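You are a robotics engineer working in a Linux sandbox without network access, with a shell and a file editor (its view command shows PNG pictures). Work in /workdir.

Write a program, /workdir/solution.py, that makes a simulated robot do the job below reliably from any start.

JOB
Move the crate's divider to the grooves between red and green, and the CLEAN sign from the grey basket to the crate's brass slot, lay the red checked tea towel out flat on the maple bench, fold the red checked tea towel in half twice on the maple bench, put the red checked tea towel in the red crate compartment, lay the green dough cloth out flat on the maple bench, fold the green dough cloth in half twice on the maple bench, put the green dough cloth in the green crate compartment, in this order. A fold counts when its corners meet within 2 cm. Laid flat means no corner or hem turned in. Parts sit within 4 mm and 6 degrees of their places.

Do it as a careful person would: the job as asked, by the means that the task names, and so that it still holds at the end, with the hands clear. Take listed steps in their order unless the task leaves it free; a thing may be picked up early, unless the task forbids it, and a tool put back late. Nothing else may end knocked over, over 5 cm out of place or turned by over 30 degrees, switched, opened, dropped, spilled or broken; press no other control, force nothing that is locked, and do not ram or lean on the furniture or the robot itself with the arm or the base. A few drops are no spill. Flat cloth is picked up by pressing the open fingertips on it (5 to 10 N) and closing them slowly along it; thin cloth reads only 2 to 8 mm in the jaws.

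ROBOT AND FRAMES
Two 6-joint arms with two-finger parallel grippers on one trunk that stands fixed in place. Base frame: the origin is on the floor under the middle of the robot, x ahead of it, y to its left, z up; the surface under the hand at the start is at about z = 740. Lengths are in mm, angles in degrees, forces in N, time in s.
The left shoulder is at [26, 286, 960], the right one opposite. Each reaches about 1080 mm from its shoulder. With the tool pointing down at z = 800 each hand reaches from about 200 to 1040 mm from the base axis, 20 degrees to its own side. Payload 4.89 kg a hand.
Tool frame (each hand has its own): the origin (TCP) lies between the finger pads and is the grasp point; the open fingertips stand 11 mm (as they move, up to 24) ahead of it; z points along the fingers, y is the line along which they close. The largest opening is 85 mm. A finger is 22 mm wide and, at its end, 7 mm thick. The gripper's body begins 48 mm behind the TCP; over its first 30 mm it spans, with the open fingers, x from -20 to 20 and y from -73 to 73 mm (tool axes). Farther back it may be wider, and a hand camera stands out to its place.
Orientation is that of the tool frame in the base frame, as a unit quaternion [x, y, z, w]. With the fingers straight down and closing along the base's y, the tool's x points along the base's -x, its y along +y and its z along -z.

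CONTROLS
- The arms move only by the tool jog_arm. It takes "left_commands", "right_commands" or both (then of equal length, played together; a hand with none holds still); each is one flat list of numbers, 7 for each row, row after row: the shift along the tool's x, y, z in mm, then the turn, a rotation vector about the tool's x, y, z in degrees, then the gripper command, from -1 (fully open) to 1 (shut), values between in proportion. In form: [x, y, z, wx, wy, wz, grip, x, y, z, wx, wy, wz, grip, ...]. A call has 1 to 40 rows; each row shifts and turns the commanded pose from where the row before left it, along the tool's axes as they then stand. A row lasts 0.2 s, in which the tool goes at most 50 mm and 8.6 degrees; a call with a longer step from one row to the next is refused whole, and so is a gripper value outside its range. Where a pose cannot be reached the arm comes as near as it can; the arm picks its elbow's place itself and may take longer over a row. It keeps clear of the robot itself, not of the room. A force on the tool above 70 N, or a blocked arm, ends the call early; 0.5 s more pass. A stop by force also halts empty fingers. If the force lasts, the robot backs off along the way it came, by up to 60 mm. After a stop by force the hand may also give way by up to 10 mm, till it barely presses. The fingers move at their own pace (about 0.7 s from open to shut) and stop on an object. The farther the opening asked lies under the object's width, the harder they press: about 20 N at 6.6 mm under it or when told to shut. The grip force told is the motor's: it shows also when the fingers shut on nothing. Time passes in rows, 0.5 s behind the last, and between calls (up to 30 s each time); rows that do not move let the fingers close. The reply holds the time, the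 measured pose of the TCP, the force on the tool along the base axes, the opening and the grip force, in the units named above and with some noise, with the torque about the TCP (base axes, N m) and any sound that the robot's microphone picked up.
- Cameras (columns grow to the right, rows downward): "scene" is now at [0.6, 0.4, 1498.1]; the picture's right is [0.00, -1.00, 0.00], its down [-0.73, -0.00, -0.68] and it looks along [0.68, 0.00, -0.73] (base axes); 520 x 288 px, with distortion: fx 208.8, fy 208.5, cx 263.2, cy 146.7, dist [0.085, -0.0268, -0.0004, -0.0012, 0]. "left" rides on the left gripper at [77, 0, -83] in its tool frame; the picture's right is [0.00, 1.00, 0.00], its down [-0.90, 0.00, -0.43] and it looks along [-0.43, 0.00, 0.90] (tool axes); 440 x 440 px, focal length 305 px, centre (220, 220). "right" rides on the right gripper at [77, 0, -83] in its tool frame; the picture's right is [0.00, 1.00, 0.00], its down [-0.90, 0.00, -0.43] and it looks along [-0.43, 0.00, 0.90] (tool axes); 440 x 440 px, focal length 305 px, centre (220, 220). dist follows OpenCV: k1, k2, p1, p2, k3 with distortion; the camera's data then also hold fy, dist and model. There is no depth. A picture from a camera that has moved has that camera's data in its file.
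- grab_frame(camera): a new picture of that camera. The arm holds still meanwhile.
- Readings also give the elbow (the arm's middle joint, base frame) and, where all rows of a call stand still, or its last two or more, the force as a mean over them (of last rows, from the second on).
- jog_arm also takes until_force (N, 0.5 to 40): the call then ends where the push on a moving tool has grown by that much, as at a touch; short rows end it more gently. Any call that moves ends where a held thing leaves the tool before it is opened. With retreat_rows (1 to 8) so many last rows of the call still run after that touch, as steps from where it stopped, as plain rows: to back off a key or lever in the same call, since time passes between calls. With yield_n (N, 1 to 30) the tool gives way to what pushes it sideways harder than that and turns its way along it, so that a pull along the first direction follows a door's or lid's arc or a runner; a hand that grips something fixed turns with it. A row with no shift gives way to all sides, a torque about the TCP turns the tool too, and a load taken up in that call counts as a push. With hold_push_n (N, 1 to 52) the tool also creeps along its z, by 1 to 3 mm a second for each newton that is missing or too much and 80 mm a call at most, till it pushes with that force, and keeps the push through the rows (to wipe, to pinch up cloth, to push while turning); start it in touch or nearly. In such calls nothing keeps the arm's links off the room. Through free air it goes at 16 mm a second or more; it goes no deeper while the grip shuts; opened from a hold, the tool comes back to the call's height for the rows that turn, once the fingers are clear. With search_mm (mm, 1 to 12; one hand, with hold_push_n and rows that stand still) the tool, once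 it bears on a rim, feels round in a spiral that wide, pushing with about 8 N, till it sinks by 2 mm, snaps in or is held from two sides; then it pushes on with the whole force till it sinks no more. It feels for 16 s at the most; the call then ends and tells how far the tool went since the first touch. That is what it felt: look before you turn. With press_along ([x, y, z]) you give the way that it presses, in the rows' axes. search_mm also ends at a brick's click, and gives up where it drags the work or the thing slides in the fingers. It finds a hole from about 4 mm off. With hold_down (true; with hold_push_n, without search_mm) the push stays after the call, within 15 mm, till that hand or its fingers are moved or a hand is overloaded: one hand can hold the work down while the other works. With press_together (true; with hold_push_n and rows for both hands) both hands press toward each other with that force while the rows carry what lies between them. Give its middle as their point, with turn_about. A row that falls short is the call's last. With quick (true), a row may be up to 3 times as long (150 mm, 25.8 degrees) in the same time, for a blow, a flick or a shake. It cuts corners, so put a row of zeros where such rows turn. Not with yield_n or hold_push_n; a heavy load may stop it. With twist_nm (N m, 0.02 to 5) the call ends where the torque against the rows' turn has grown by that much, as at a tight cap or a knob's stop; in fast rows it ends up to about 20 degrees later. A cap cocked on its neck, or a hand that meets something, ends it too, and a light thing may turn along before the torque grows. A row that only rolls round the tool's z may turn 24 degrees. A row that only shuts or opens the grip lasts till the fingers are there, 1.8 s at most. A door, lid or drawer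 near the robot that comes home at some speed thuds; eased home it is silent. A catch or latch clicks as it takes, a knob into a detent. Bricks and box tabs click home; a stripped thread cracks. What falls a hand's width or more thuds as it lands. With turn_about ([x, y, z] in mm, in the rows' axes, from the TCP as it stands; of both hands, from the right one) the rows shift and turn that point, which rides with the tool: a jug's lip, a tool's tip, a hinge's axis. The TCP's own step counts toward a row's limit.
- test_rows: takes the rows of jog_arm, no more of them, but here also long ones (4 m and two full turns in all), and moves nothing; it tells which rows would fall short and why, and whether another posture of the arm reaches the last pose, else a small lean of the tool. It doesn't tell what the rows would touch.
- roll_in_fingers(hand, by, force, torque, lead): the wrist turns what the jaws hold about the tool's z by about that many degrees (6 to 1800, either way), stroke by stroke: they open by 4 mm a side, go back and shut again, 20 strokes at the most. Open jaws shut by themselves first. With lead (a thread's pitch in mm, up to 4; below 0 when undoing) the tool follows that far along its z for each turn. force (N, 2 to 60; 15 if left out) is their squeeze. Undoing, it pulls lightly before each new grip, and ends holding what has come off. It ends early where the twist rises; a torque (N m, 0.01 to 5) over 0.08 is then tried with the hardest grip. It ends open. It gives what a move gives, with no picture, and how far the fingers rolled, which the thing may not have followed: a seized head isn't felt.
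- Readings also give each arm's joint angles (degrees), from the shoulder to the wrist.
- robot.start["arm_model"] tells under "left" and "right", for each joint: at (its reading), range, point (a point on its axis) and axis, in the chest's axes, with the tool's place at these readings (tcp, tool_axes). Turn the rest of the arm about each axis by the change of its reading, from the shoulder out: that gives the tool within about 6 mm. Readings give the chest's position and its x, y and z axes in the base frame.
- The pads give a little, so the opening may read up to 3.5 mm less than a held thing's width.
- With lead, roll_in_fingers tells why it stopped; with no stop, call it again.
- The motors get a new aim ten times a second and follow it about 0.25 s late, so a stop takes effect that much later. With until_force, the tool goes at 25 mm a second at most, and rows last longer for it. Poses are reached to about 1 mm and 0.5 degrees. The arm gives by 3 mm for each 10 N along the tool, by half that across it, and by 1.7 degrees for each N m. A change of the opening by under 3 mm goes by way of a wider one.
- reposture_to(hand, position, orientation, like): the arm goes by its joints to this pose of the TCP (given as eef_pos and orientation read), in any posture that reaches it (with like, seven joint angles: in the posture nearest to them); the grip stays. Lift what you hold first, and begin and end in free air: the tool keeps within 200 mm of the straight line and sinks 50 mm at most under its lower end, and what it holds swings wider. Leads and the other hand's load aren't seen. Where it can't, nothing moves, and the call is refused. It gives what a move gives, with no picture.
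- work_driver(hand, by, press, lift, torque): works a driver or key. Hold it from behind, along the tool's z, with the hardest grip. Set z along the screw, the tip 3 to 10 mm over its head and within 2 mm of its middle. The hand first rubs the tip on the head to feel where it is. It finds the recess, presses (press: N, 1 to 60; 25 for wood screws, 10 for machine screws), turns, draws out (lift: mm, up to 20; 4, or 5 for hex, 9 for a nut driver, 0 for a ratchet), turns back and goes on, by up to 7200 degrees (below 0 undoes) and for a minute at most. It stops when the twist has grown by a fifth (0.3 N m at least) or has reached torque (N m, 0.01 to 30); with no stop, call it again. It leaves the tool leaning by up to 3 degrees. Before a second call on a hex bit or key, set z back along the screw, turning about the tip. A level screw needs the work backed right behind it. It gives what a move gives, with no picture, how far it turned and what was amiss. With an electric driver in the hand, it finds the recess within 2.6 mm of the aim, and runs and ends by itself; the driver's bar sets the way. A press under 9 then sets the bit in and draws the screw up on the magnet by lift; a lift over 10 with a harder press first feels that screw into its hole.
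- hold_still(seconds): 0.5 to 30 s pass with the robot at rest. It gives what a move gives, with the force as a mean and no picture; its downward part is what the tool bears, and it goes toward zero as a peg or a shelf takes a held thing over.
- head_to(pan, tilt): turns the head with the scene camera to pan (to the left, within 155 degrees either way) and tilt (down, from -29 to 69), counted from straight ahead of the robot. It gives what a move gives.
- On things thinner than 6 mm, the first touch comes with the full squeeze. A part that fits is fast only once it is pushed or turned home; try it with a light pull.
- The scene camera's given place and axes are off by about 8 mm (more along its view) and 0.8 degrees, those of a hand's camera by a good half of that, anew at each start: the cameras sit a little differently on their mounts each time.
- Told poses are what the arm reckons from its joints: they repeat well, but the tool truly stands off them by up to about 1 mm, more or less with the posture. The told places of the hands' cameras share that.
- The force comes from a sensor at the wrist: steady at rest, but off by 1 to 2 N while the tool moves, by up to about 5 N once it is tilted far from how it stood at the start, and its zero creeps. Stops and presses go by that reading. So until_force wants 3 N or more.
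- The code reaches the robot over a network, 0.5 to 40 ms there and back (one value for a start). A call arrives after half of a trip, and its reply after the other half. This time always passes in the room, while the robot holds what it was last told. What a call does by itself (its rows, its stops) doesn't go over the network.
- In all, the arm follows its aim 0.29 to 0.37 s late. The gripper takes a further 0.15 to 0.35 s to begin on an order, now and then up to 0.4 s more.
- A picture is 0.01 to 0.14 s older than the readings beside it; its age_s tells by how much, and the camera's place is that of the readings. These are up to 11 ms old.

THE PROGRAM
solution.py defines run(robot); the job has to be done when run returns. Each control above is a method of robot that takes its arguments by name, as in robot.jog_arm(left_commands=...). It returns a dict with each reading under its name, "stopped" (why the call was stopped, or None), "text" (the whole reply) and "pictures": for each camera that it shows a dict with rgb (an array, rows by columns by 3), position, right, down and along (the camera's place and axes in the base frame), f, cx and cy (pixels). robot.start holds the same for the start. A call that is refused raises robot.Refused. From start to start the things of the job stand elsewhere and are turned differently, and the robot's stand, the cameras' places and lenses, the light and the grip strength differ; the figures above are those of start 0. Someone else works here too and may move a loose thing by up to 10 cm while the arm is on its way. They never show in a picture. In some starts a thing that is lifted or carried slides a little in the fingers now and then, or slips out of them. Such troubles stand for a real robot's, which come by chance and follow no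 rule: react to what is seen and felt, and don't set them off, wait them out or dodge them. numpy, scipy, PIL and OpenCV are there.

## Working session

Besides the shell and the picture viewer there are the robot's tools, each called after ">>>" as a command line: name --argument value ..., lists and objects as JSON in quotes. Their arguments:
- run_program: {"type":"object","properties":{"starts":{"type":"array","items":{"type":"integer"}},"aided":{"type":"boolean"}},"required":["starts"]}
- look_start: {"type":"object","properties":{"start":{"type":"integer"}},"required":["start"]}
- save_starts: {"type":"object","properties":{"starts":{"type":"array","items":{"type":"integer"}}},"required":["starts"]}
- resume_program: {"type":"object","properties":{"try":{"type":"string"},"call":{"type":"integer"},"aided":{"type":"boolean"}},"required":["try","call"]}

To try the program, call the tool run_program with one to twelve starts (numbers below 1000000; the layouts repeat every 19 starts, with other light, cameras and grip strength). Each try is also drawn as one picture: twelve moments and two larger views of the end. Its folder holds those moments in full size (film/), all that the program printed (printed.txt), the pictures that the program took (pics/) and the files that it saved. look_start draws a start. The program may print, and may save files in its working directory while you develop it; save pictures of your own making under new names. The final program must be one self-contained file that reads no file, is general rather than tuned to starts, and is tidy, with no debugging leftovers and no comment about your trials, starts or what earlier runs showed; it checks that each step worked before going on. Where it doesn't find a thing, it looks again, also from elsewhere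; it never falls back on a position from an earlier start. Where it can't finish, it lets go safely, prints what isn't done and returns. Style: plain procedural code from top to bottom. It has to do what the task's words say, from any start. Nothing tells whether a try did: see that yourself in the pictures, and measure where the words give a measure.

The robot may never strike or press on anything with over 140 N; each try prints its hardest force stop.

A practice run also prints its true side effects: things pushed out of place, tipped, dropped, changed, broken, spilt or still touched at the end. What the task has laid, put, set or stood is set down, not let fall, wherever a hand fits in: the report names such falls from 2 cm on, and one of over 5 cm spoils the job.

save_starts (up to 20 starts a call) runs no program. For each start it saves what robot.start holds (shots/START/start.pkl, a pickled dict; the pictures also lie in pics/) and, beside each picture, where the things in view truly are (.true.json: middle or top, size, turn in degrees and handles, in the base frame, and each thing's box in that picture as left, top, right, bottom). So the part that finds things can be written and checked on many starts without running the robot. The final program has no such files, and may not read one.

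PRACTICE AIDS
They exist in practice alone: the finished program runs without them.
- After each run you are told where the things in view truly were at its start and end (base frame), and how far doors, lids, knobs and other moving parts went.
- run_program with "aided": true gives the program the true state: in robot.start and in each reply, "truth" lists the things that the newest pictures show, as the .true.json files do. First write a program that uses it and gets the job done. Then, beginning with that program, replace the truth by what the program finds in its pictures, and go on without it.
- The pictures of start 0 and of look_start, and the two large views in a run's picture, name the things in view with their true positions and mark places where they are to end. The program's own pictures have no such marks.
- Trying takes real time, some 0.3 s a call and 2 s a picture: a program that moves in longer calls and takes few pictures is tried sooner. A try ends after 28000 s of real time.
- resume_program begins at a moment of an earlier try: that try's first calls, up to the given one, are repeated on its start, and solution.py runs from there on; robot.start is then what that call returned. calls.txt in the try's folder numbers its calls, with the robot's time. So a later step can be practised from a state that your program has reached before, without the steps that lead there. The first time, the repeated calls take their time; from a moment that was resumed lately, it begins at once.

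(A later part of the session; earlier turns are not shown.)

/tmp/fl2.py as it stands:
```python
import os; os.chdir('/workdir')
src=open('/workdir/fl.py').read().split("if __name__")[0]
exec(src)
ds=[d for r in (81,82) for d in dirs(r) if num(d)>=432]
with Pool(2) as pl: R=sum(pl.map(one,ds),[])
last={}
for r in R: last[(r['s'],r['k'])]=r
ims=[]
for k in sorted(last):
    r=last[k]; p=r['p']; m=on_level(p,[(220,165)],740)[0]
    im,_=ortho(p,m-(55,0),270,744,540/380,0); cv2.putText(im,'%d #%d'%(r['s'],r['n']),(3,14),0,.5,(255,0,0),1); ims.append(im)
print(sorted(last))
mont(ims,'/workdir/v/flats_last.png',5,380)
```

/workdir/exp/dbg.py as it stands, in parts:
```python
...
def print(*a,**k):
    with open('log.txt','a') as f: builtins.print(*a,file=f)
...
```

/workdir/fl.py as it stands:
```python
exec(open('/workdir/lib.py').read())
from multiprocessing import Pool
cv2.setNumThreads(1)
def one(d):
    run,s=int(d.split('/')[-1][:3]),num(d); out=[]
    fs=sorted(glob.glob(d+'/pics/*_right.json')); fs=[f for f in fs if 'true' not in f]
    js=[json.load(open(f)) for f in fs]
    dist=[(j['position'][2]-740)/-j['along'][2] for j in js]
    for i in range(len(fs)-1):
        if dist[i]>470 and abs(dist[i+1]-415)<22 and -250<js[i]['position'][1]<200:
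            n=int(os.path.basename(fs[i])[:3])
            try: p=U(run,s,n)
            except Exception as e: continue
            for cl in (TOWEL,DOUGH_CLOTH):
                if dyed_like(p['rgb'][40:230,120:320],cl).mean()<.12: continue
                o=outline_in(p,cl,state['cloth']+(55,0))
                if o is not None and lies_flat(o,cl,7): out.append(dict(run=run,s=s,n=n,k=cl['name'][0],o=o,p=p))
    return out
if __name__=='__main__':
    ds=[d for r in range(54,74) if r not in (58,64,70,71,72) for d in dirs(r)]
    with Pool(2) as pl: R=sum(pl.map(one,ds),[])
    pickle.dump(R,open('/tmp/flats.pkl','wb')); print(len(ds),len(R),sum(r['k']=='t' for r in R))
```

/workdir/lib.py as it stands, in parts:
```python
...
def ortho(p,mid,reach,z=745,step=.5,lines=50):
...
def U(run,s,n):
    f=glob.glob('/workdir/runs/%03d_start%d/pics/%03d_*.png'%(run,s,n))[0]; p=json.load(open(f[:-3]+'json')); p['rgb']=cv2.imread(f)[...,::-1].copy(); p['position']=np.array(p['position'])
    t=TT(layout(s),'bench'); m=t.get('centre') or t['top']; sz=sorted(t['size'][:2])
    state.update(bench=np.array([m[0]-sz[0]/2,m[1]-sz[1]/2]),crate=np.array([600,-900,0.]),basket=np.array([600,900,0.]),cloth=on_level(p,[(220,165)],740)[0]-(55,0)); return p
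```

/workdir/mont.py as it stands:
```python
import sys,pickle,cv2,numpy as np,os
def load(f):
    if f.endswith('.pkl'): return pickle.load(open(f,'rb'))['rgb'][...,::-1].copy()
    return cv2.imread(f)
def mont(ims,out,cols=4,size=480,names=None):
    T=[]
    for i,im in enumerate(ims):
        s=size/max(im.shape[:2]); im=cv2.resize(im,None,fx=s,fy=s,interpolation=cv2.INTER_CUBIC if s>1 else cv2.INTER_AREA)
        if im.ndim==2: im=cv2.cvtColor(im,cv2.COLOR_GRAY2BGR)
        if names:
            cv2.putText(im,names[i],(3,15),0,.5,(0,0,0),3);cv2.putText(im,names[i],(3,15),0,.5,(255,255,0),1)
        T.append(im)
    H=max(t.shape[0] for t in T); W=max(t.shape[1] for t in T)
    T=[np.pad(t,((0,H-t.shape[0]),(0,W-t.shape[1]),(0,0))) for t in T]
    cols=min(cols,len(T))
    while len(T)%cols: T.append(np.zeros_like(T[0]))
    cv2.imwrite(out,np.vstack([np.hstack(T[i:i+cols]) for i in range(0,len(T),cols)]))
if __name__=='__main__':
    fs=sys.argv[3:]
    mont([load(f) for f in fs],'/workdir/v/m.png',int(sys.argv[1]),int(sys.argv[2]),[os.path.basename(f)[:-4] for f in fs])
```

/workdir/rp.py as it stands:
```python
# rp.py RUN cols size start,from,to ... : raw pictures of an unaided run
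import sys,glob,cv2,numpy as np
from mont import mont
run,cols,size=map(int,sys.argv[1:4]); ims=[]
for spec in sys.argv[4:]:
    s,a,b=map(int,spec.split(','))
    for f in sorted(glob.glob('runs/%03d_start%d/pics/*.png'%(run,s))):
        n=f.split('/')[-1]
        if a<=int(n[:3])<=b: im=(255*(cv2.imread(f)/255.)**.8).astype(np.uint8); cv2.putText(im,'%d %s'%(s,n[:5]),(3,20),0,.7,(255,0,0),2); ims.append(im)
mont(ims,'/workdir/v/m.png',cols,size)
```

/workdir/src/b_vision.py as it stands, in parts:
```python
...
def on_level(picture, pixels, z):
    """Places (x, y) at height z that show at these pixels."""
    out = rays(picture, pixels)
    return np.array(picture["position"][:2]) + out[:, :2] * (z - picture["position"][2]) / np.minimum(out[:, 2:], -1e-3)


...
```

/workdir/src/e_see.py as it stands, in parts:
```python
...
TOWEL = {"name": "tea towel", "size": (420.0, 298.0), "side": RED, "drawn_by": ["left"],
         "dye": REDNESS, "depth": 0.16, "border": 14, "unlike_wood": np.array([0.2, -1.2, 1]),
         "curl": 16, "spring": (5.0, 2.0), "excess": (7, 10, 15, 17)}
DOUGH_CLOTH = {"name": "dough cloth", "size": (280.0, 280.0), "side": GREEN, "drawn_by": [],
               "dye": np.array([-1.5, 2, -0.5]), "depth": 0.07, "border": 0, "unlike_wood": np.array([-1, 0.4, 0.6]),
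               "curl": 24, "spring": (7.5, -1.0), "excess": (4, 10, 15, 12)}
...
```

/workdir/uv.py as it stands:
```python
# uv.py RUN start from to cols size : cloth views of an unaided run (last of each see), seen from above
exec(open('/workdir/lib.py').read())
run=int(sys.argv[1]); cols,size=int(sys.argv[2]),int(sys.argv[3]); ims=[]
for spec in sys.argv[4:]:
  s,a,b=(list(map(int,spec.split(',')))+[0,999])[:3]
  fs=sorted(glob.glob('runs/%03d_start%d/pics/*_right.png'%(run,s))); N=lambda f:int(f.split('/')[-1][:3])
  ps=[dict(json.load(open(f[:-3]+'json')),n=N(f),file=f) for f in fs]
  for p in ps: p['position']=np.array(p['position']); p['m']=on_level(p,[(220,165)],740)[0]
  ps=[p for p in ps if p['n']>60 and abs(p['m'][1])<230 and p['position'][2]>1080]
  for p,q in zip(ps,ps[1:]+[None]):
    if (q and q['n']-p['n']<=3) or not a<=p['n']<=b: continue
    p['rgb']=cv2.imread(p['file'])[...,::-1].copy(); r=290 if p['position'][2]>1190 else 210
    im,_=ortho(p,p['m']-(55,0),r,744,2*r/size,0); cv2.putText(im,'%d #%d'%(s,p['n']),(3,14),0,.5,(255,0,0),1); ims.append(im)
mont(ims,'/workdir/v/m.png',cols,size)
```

```bash
cd /workdir && cp /tmp/fl2.py fl2.py && timeout 200 python3 fl2.py; for d in runs/08[012]_*; do n=$(ls $d/pics/*_right.json | grep -v true | wc -l); echo -n "$(basename $d) calls=$(wc -l < $d/calls.txt) printed=$(wc -c < $d/printed.txt) same=$(cmp -s $d/solution.py solution.py && echo y || echo n); "; done; echo; head -c 900 runs/082_start434/calls.txt; echo; grep -il -E "thud|left the|leaves" runs/08[012]_*/calls.txt
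```

```text
[(432, 'd'), (432, 't'), (433, 'd'), (433, 't'), (434, 'd'), (434, 't'), (435, 'd'), (435, 't'), (436, 'd'), (436, 't'), (437, 't'), (438, 'd'), (438, 't'), (439, 'd'), (439, 't'), (440, 'd'), (440, 't'), (441, 'd'), (441, 't')]
080_start410 calls=253 printed=0 same=y; 080_start411 calls=287 printed=0 same=y; 080_start412 calls=262 printed=0 same=y; 080_start413 calls=259 printed=0 same=y; 080_start414 calls=263 printed=0 same=y; 080_start415 calls=251 printed=0 same=y; 080_start416 calls=368 printed=0 same=y; 080_start417 calls=260 printed=0 same=y; 080_start418 calls=286 printed=0 same=y; 080_start419 calls=289 printed=0 same=y; 080_start420 calls=304 printed=0 same=y; 080_start421 calls=259 printed=0 same=y; 081_start422 calls=257 printed=0 same=y; 081_start423 calls=265 printed=0 same=y; 081_start424 calls=275 printed=0 same=y; 081_start425 calls=262 printed=0 same=y; 081_start426 calls=259 printed=0 same=y; 081_start427 calls=290 printed=0 same=y; 081_start428 calls=447 printed=0 same=y; 081_start429 calls=280 printed=0 same=y; 081_start430 calls=273 printed=0 same=y; 081_start431 calls=612 printed=0 same=y; 081_start432 calls=270 printed=0 same=y; 081_start433 calls=277 printed=0 same=y; 082_start434 calls=275 printed=0 same=y; 082_start435 calls=270 printed=0 same=y; 082_start436 calls=261 printed=0 same=y; 082_start437 calls=257 printed=0 same=y; 082_start438 calls=258 printed=0 same=y; 082_start439 calls=436 printed=0 same=y; 082_start440 calls=257 printed=0 same=y; 082_start441 calls=254 printed=0 same=y; 
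1 1.9 s jog_arm
2 1.9 s grab_frame
3 5.6 s jog_arm
4 5.7 s grab_frame
5 5.7 s grab_frame
6 8.8 s jog_arm
7 8.8 s grab_frame
8 8.9 s grab_frame
9 10.9 s jog_arm
10 11.0 s grab_frame
11 11.0 s grab_frame
12 14.1 s jog_arm
13 14.1 s grab_frame
14 14.1 s grab_frame
15 18.2 s jog_arm
16 19.9 s jog_arm
17 21.1 s jog_arm
18 23.4 s jog_arm
19 24.8 s jog_arm
20 27.5 s jog_arm
21 27.5 s grab_frame
22 29.0 s jog_arm
23 29.0 s grab_frame
24 32.8 s jog_arm
25 35.3 s jog_arm
26 36.7 s jog_arm
27 38.4 s jog_arm
28 40.6 s jog_arm
29 40.7 s grab_frame
30 42.0 s jog_arm
31 50.6 s jog_arm
32 52.3 s jog_arm
33 54.3 s jog_arm
34 56.0 s jog_arm
35 57.2 s jog_arm
36 58.7 s jog_arm
37 61.2 s jog_arm
38 62.3 s jog_arm
39 65.0 s jog_arm
40 66.6 s jog_arm
41 68.1 s jog_arm
42 69.9 s jog_arm
43 71.6 s jog_arm
44 74.2 s jog_arm
45 74.3 s grab_frame
46 79.4 s jog_arm
47 79.5 s grab_frame
48 81.1 s jog_arm
49 82.8 s j
```

View /workdir/v/flats_last.png

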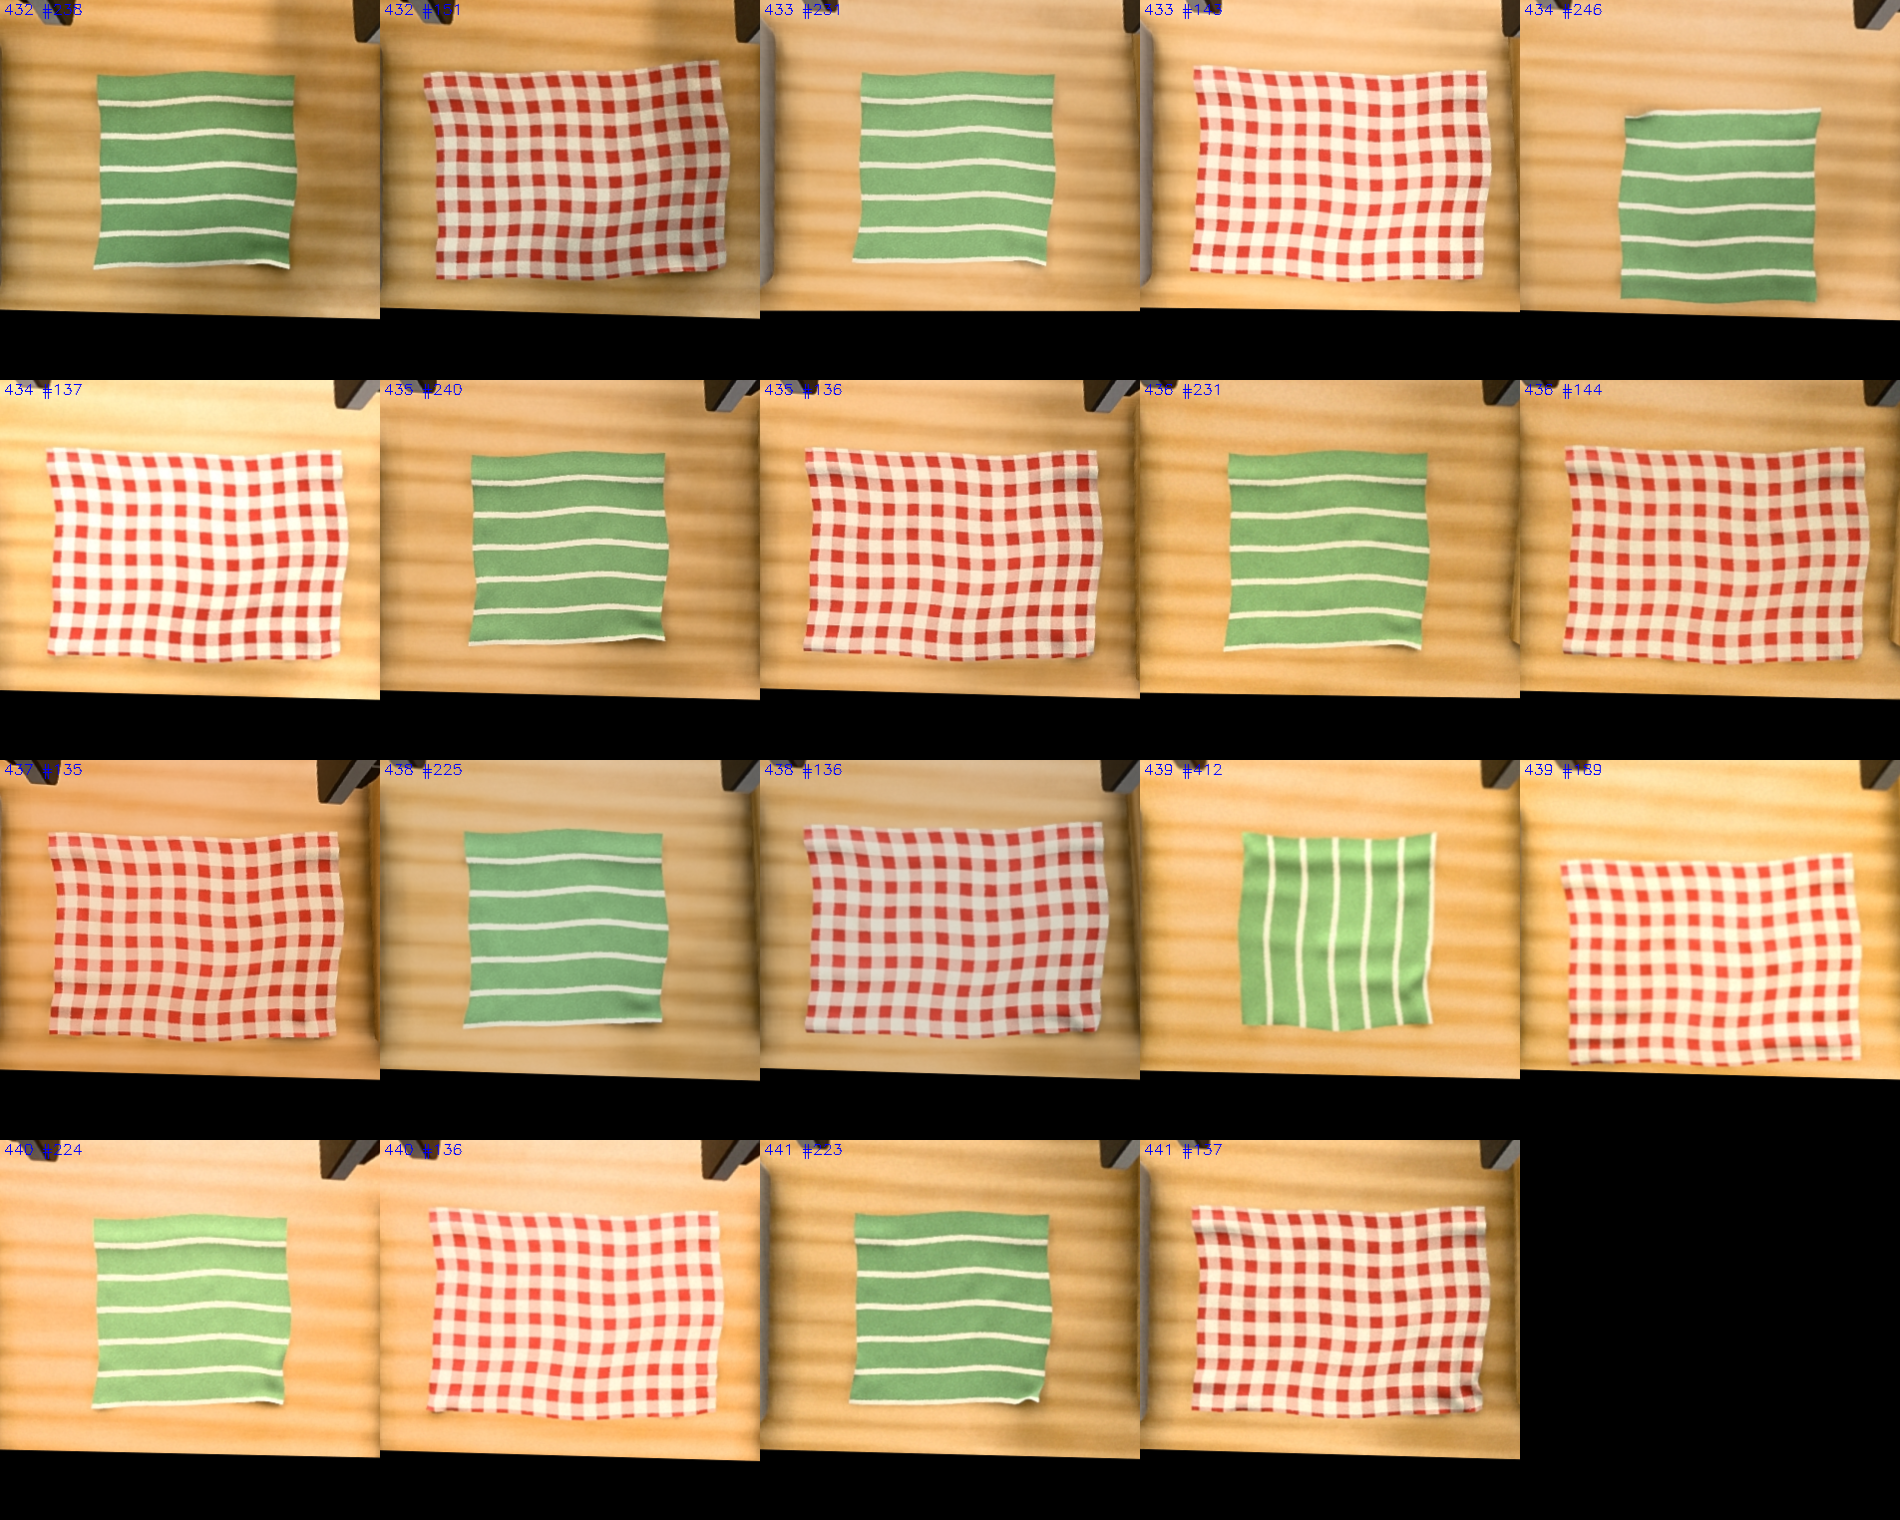

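```bash
cd /workdir && timeout 100 python3 uv.py 82 6 310 437,190,999 441,120,999 && cp v/m.png v/a437.png && cat > z441.py <<'E'
exec(open('/workdir/lib.py').read())
ims=[]
for n,cl in ((137,TOWEL),(223,DOUGH_CLOTH)):
    p=U(82,441,n); m=on_level(p,[(220,165)],740)[0]-(55,0)
    px={137:(1482-1140,1410-1140),223:(1038-760,1400-1140)}[n]
    c=m+np.array([-(px[1]-190),-(px[0]-190)])*540/380
    for k in range(n,n+5):
        for f in sorted(glob.glob('runs/082_start441/pics/%03d_*.png'%k)):
            q=dict(json.load(open(f[:-3]+'json'))); q['position']=np.array(q['position']); q['rgb']=cv2.imread(f)[...,::-1].copy()
            try: im,_=ortho(q,c,60,744,120/380,0)
            except Exception as e: print(f,e); continue
            cv2.putText(im,f.split('/')[-1],(3,14),0,.5,(255,0,0),1); ims.append(im)
mont(ims,'/workdir/v/z441.png',5,380)
E
python3 z441.py; cat > pl.py <<'E'
import glob,json,numpy as np
for d in sorted(glob.glob('runs/08[012]_*')):
    fs=[f for f in sorted(glob.glob(d+'/pics/*_right.json')) if 'true' not in f]
    first=None
    for f in fs:
        j=json.load(open(f)); n=int(f.split('/')[-1][:3])
        if n>85 and (j['position'][2]-740)/-j['along'][2]>470 and -250<j['position'][1]<200: first=n; break
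    print(d[-3:],first,end=' | ')
E
python3 pl.py
```

```text
410 121 | 411 157 | 412 122 | 413 123 | 414 122 | 415 120 | 416 124 | 417 125 | 418 158 | 419 123 | 420 120 | 421 121 | 422 120 | 423 120 | 424 120 | 425 122 | 426 119 | 427 122 | 428 122 | 429 130 | 430 128 | 431 127 | 432 135 | 433 130 | 434 120 | 435 120 | 436 128 | 437 121 | 438 120 | 439 164 | 440 120 | 441 122 | 
```

View /workdir/v/a437.png

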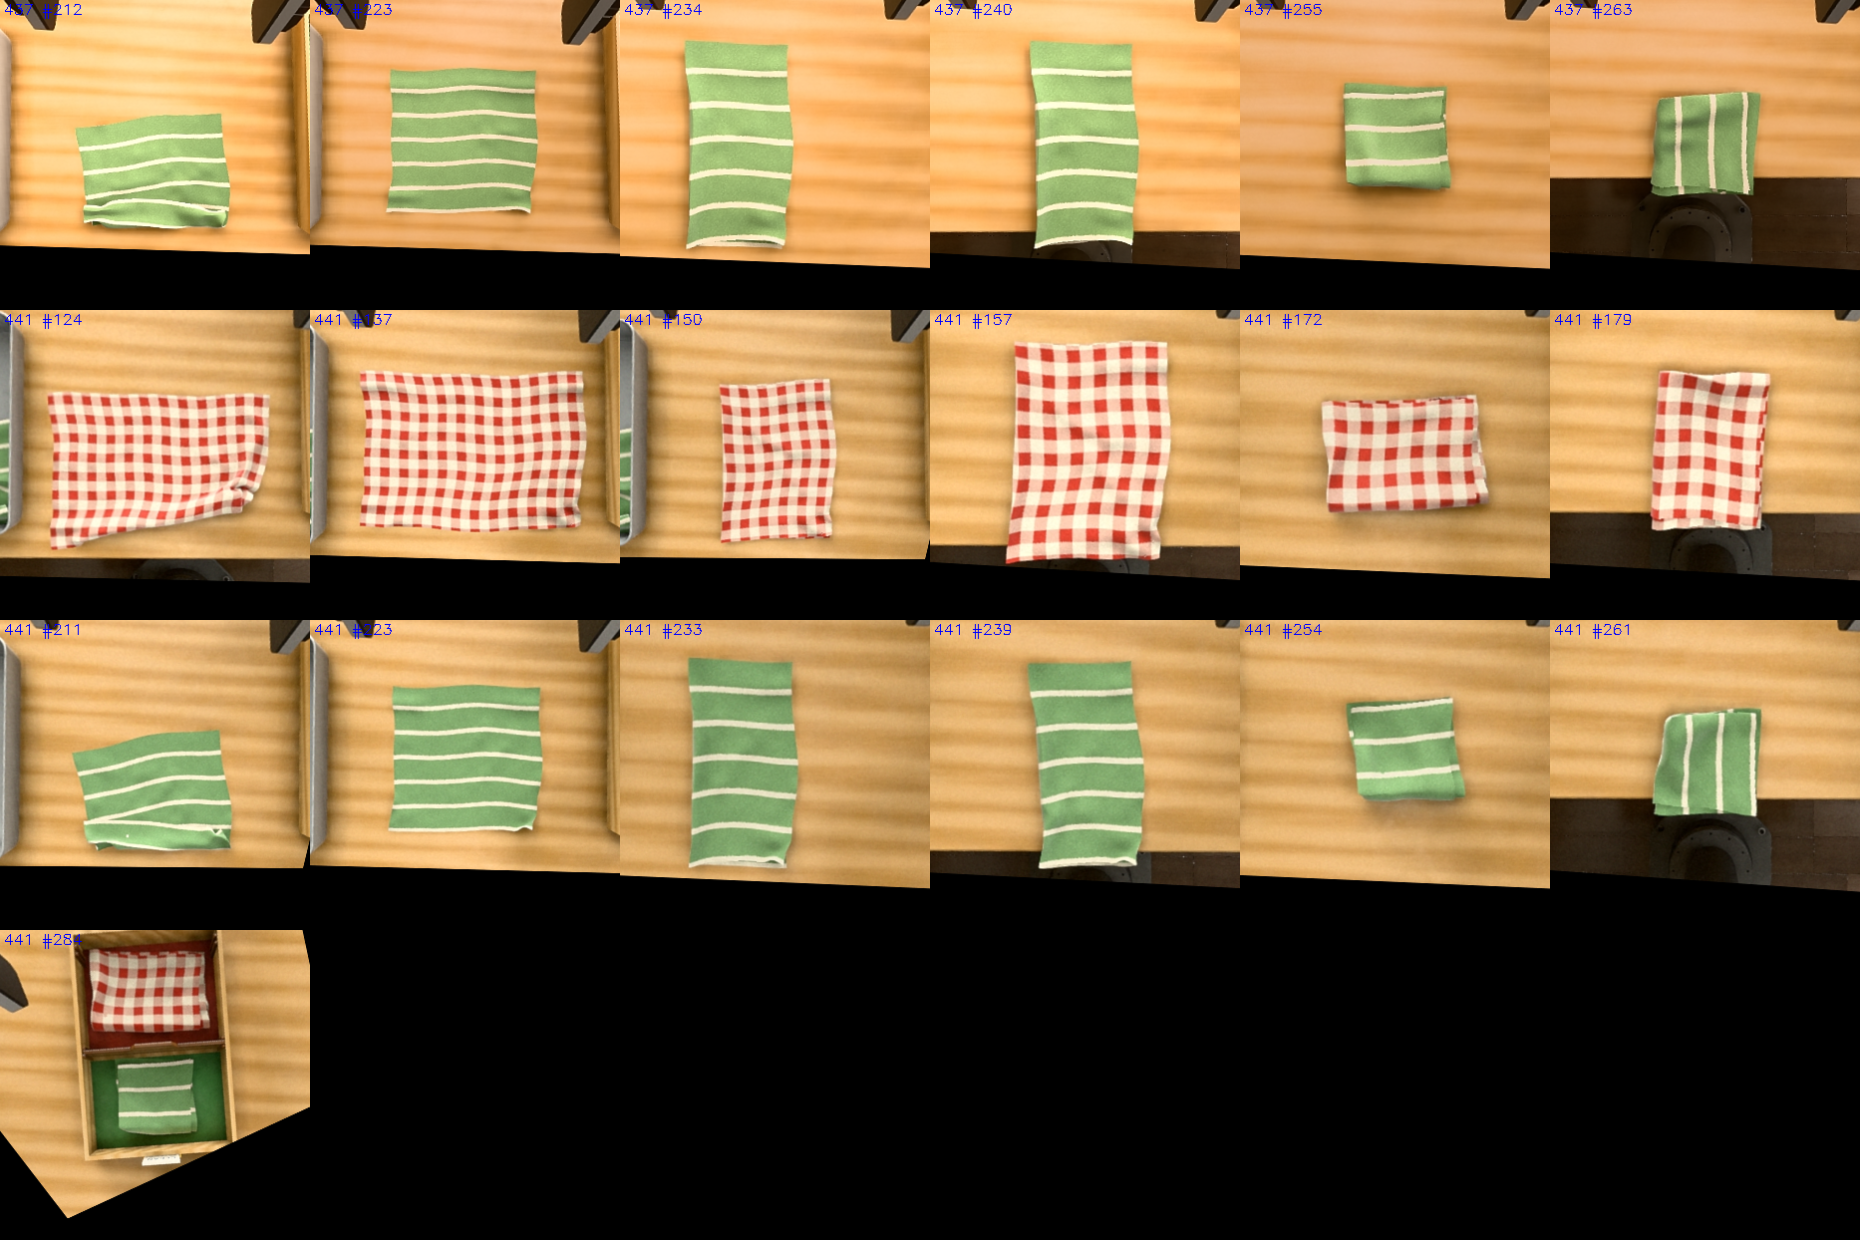

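View /workdir/v/z441.png

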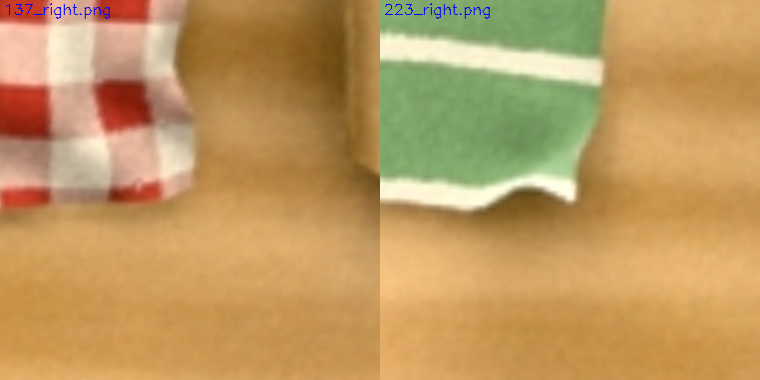

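```bash
cd /workdir && python3 rp.py 82 10 190 439,20,160 && cp v/m.png v/p439.png && python3 rp.py 81 13 146 432,20,130 433,20,125 429,20,125 && cp v/m.png v/p432.png
```

```text
(no output)
```

View /workdir/v/p439.png

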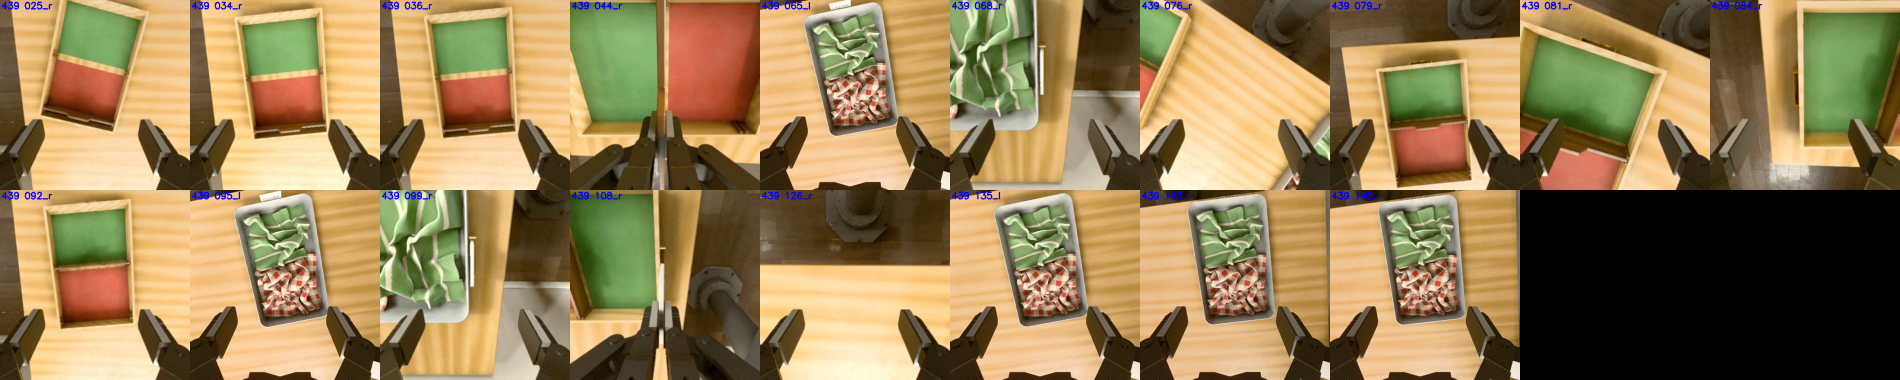

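View /workdir/v/p432.png

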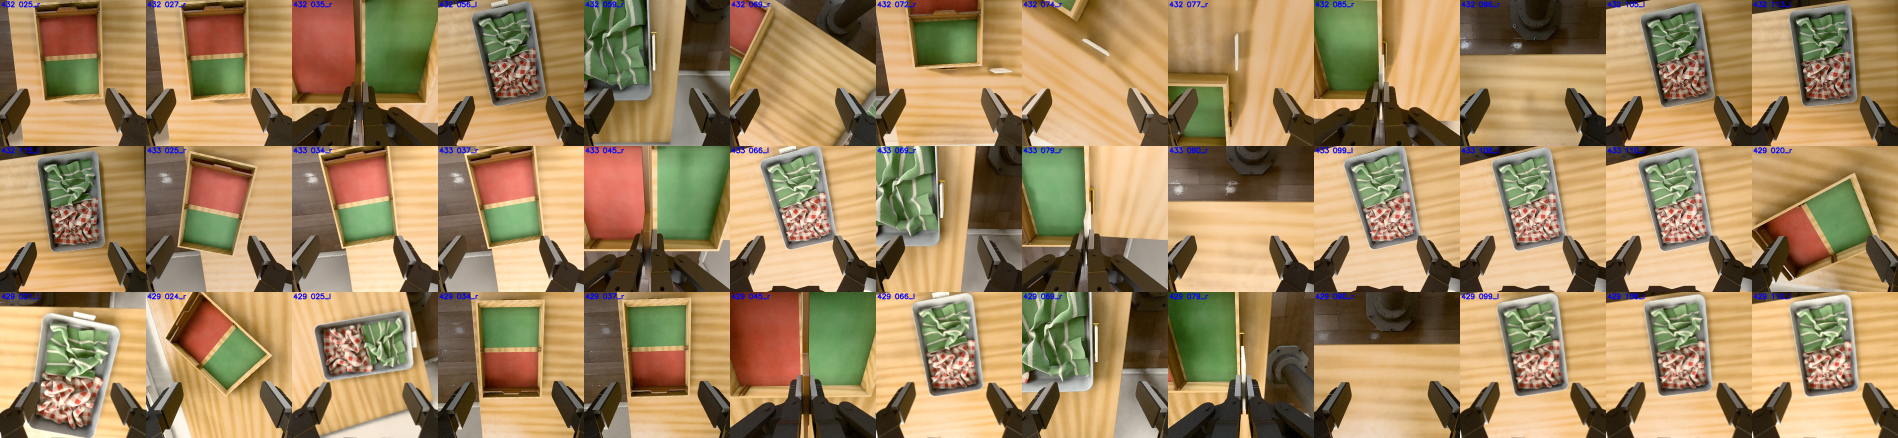

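```bash
cd /workdir && python3 rp.py 81 13 146 430,30,100 431,30,100 && cp v/m.png v/q1.png && python3 rp.py 82 13 146 436,30,100 && cp v/m.png v/q2.png && python3 uv.py 81 13 146 427,100,999 429,100,999 && cp v/m.png v/q3.png && python3 uv.py 82 13 146 434,100,999 435,100,999 && cp v/m.png v/q4.png && python3 -c "
import cv2,numpy as np
ims=[cv2.imread('v/q%d.png'%i) for i in (1,2,3,4)]; w=max(i.shape[1] for i in ims)
cv2.imwrite('v/q.png',np.vstack([np.pad(i,((0,0),(0,w-i.shape[1]),(0,0))) for i in ims]))"; cmp solution.py runs/082_start441/solution.py && echo same
```

```text
same
```

View /workdir/v/q.png

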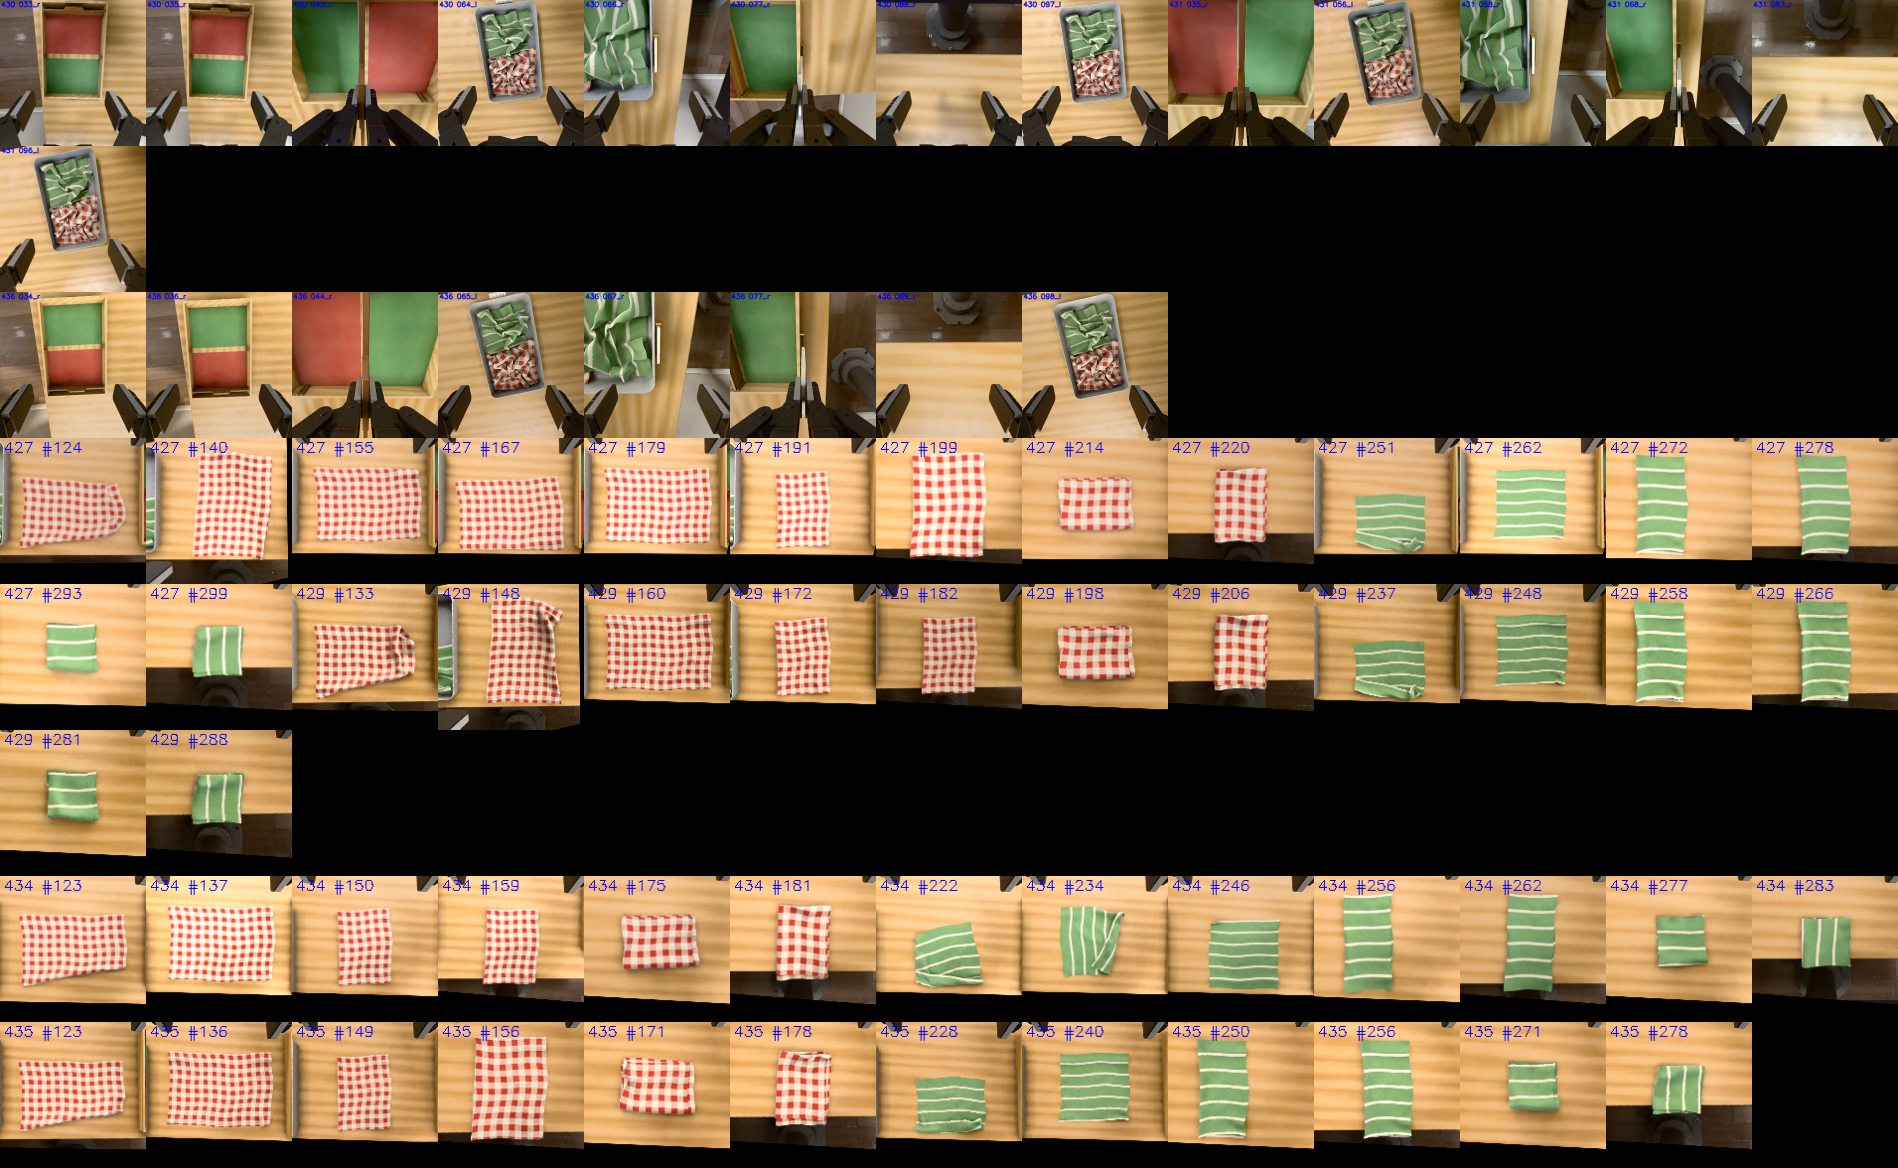

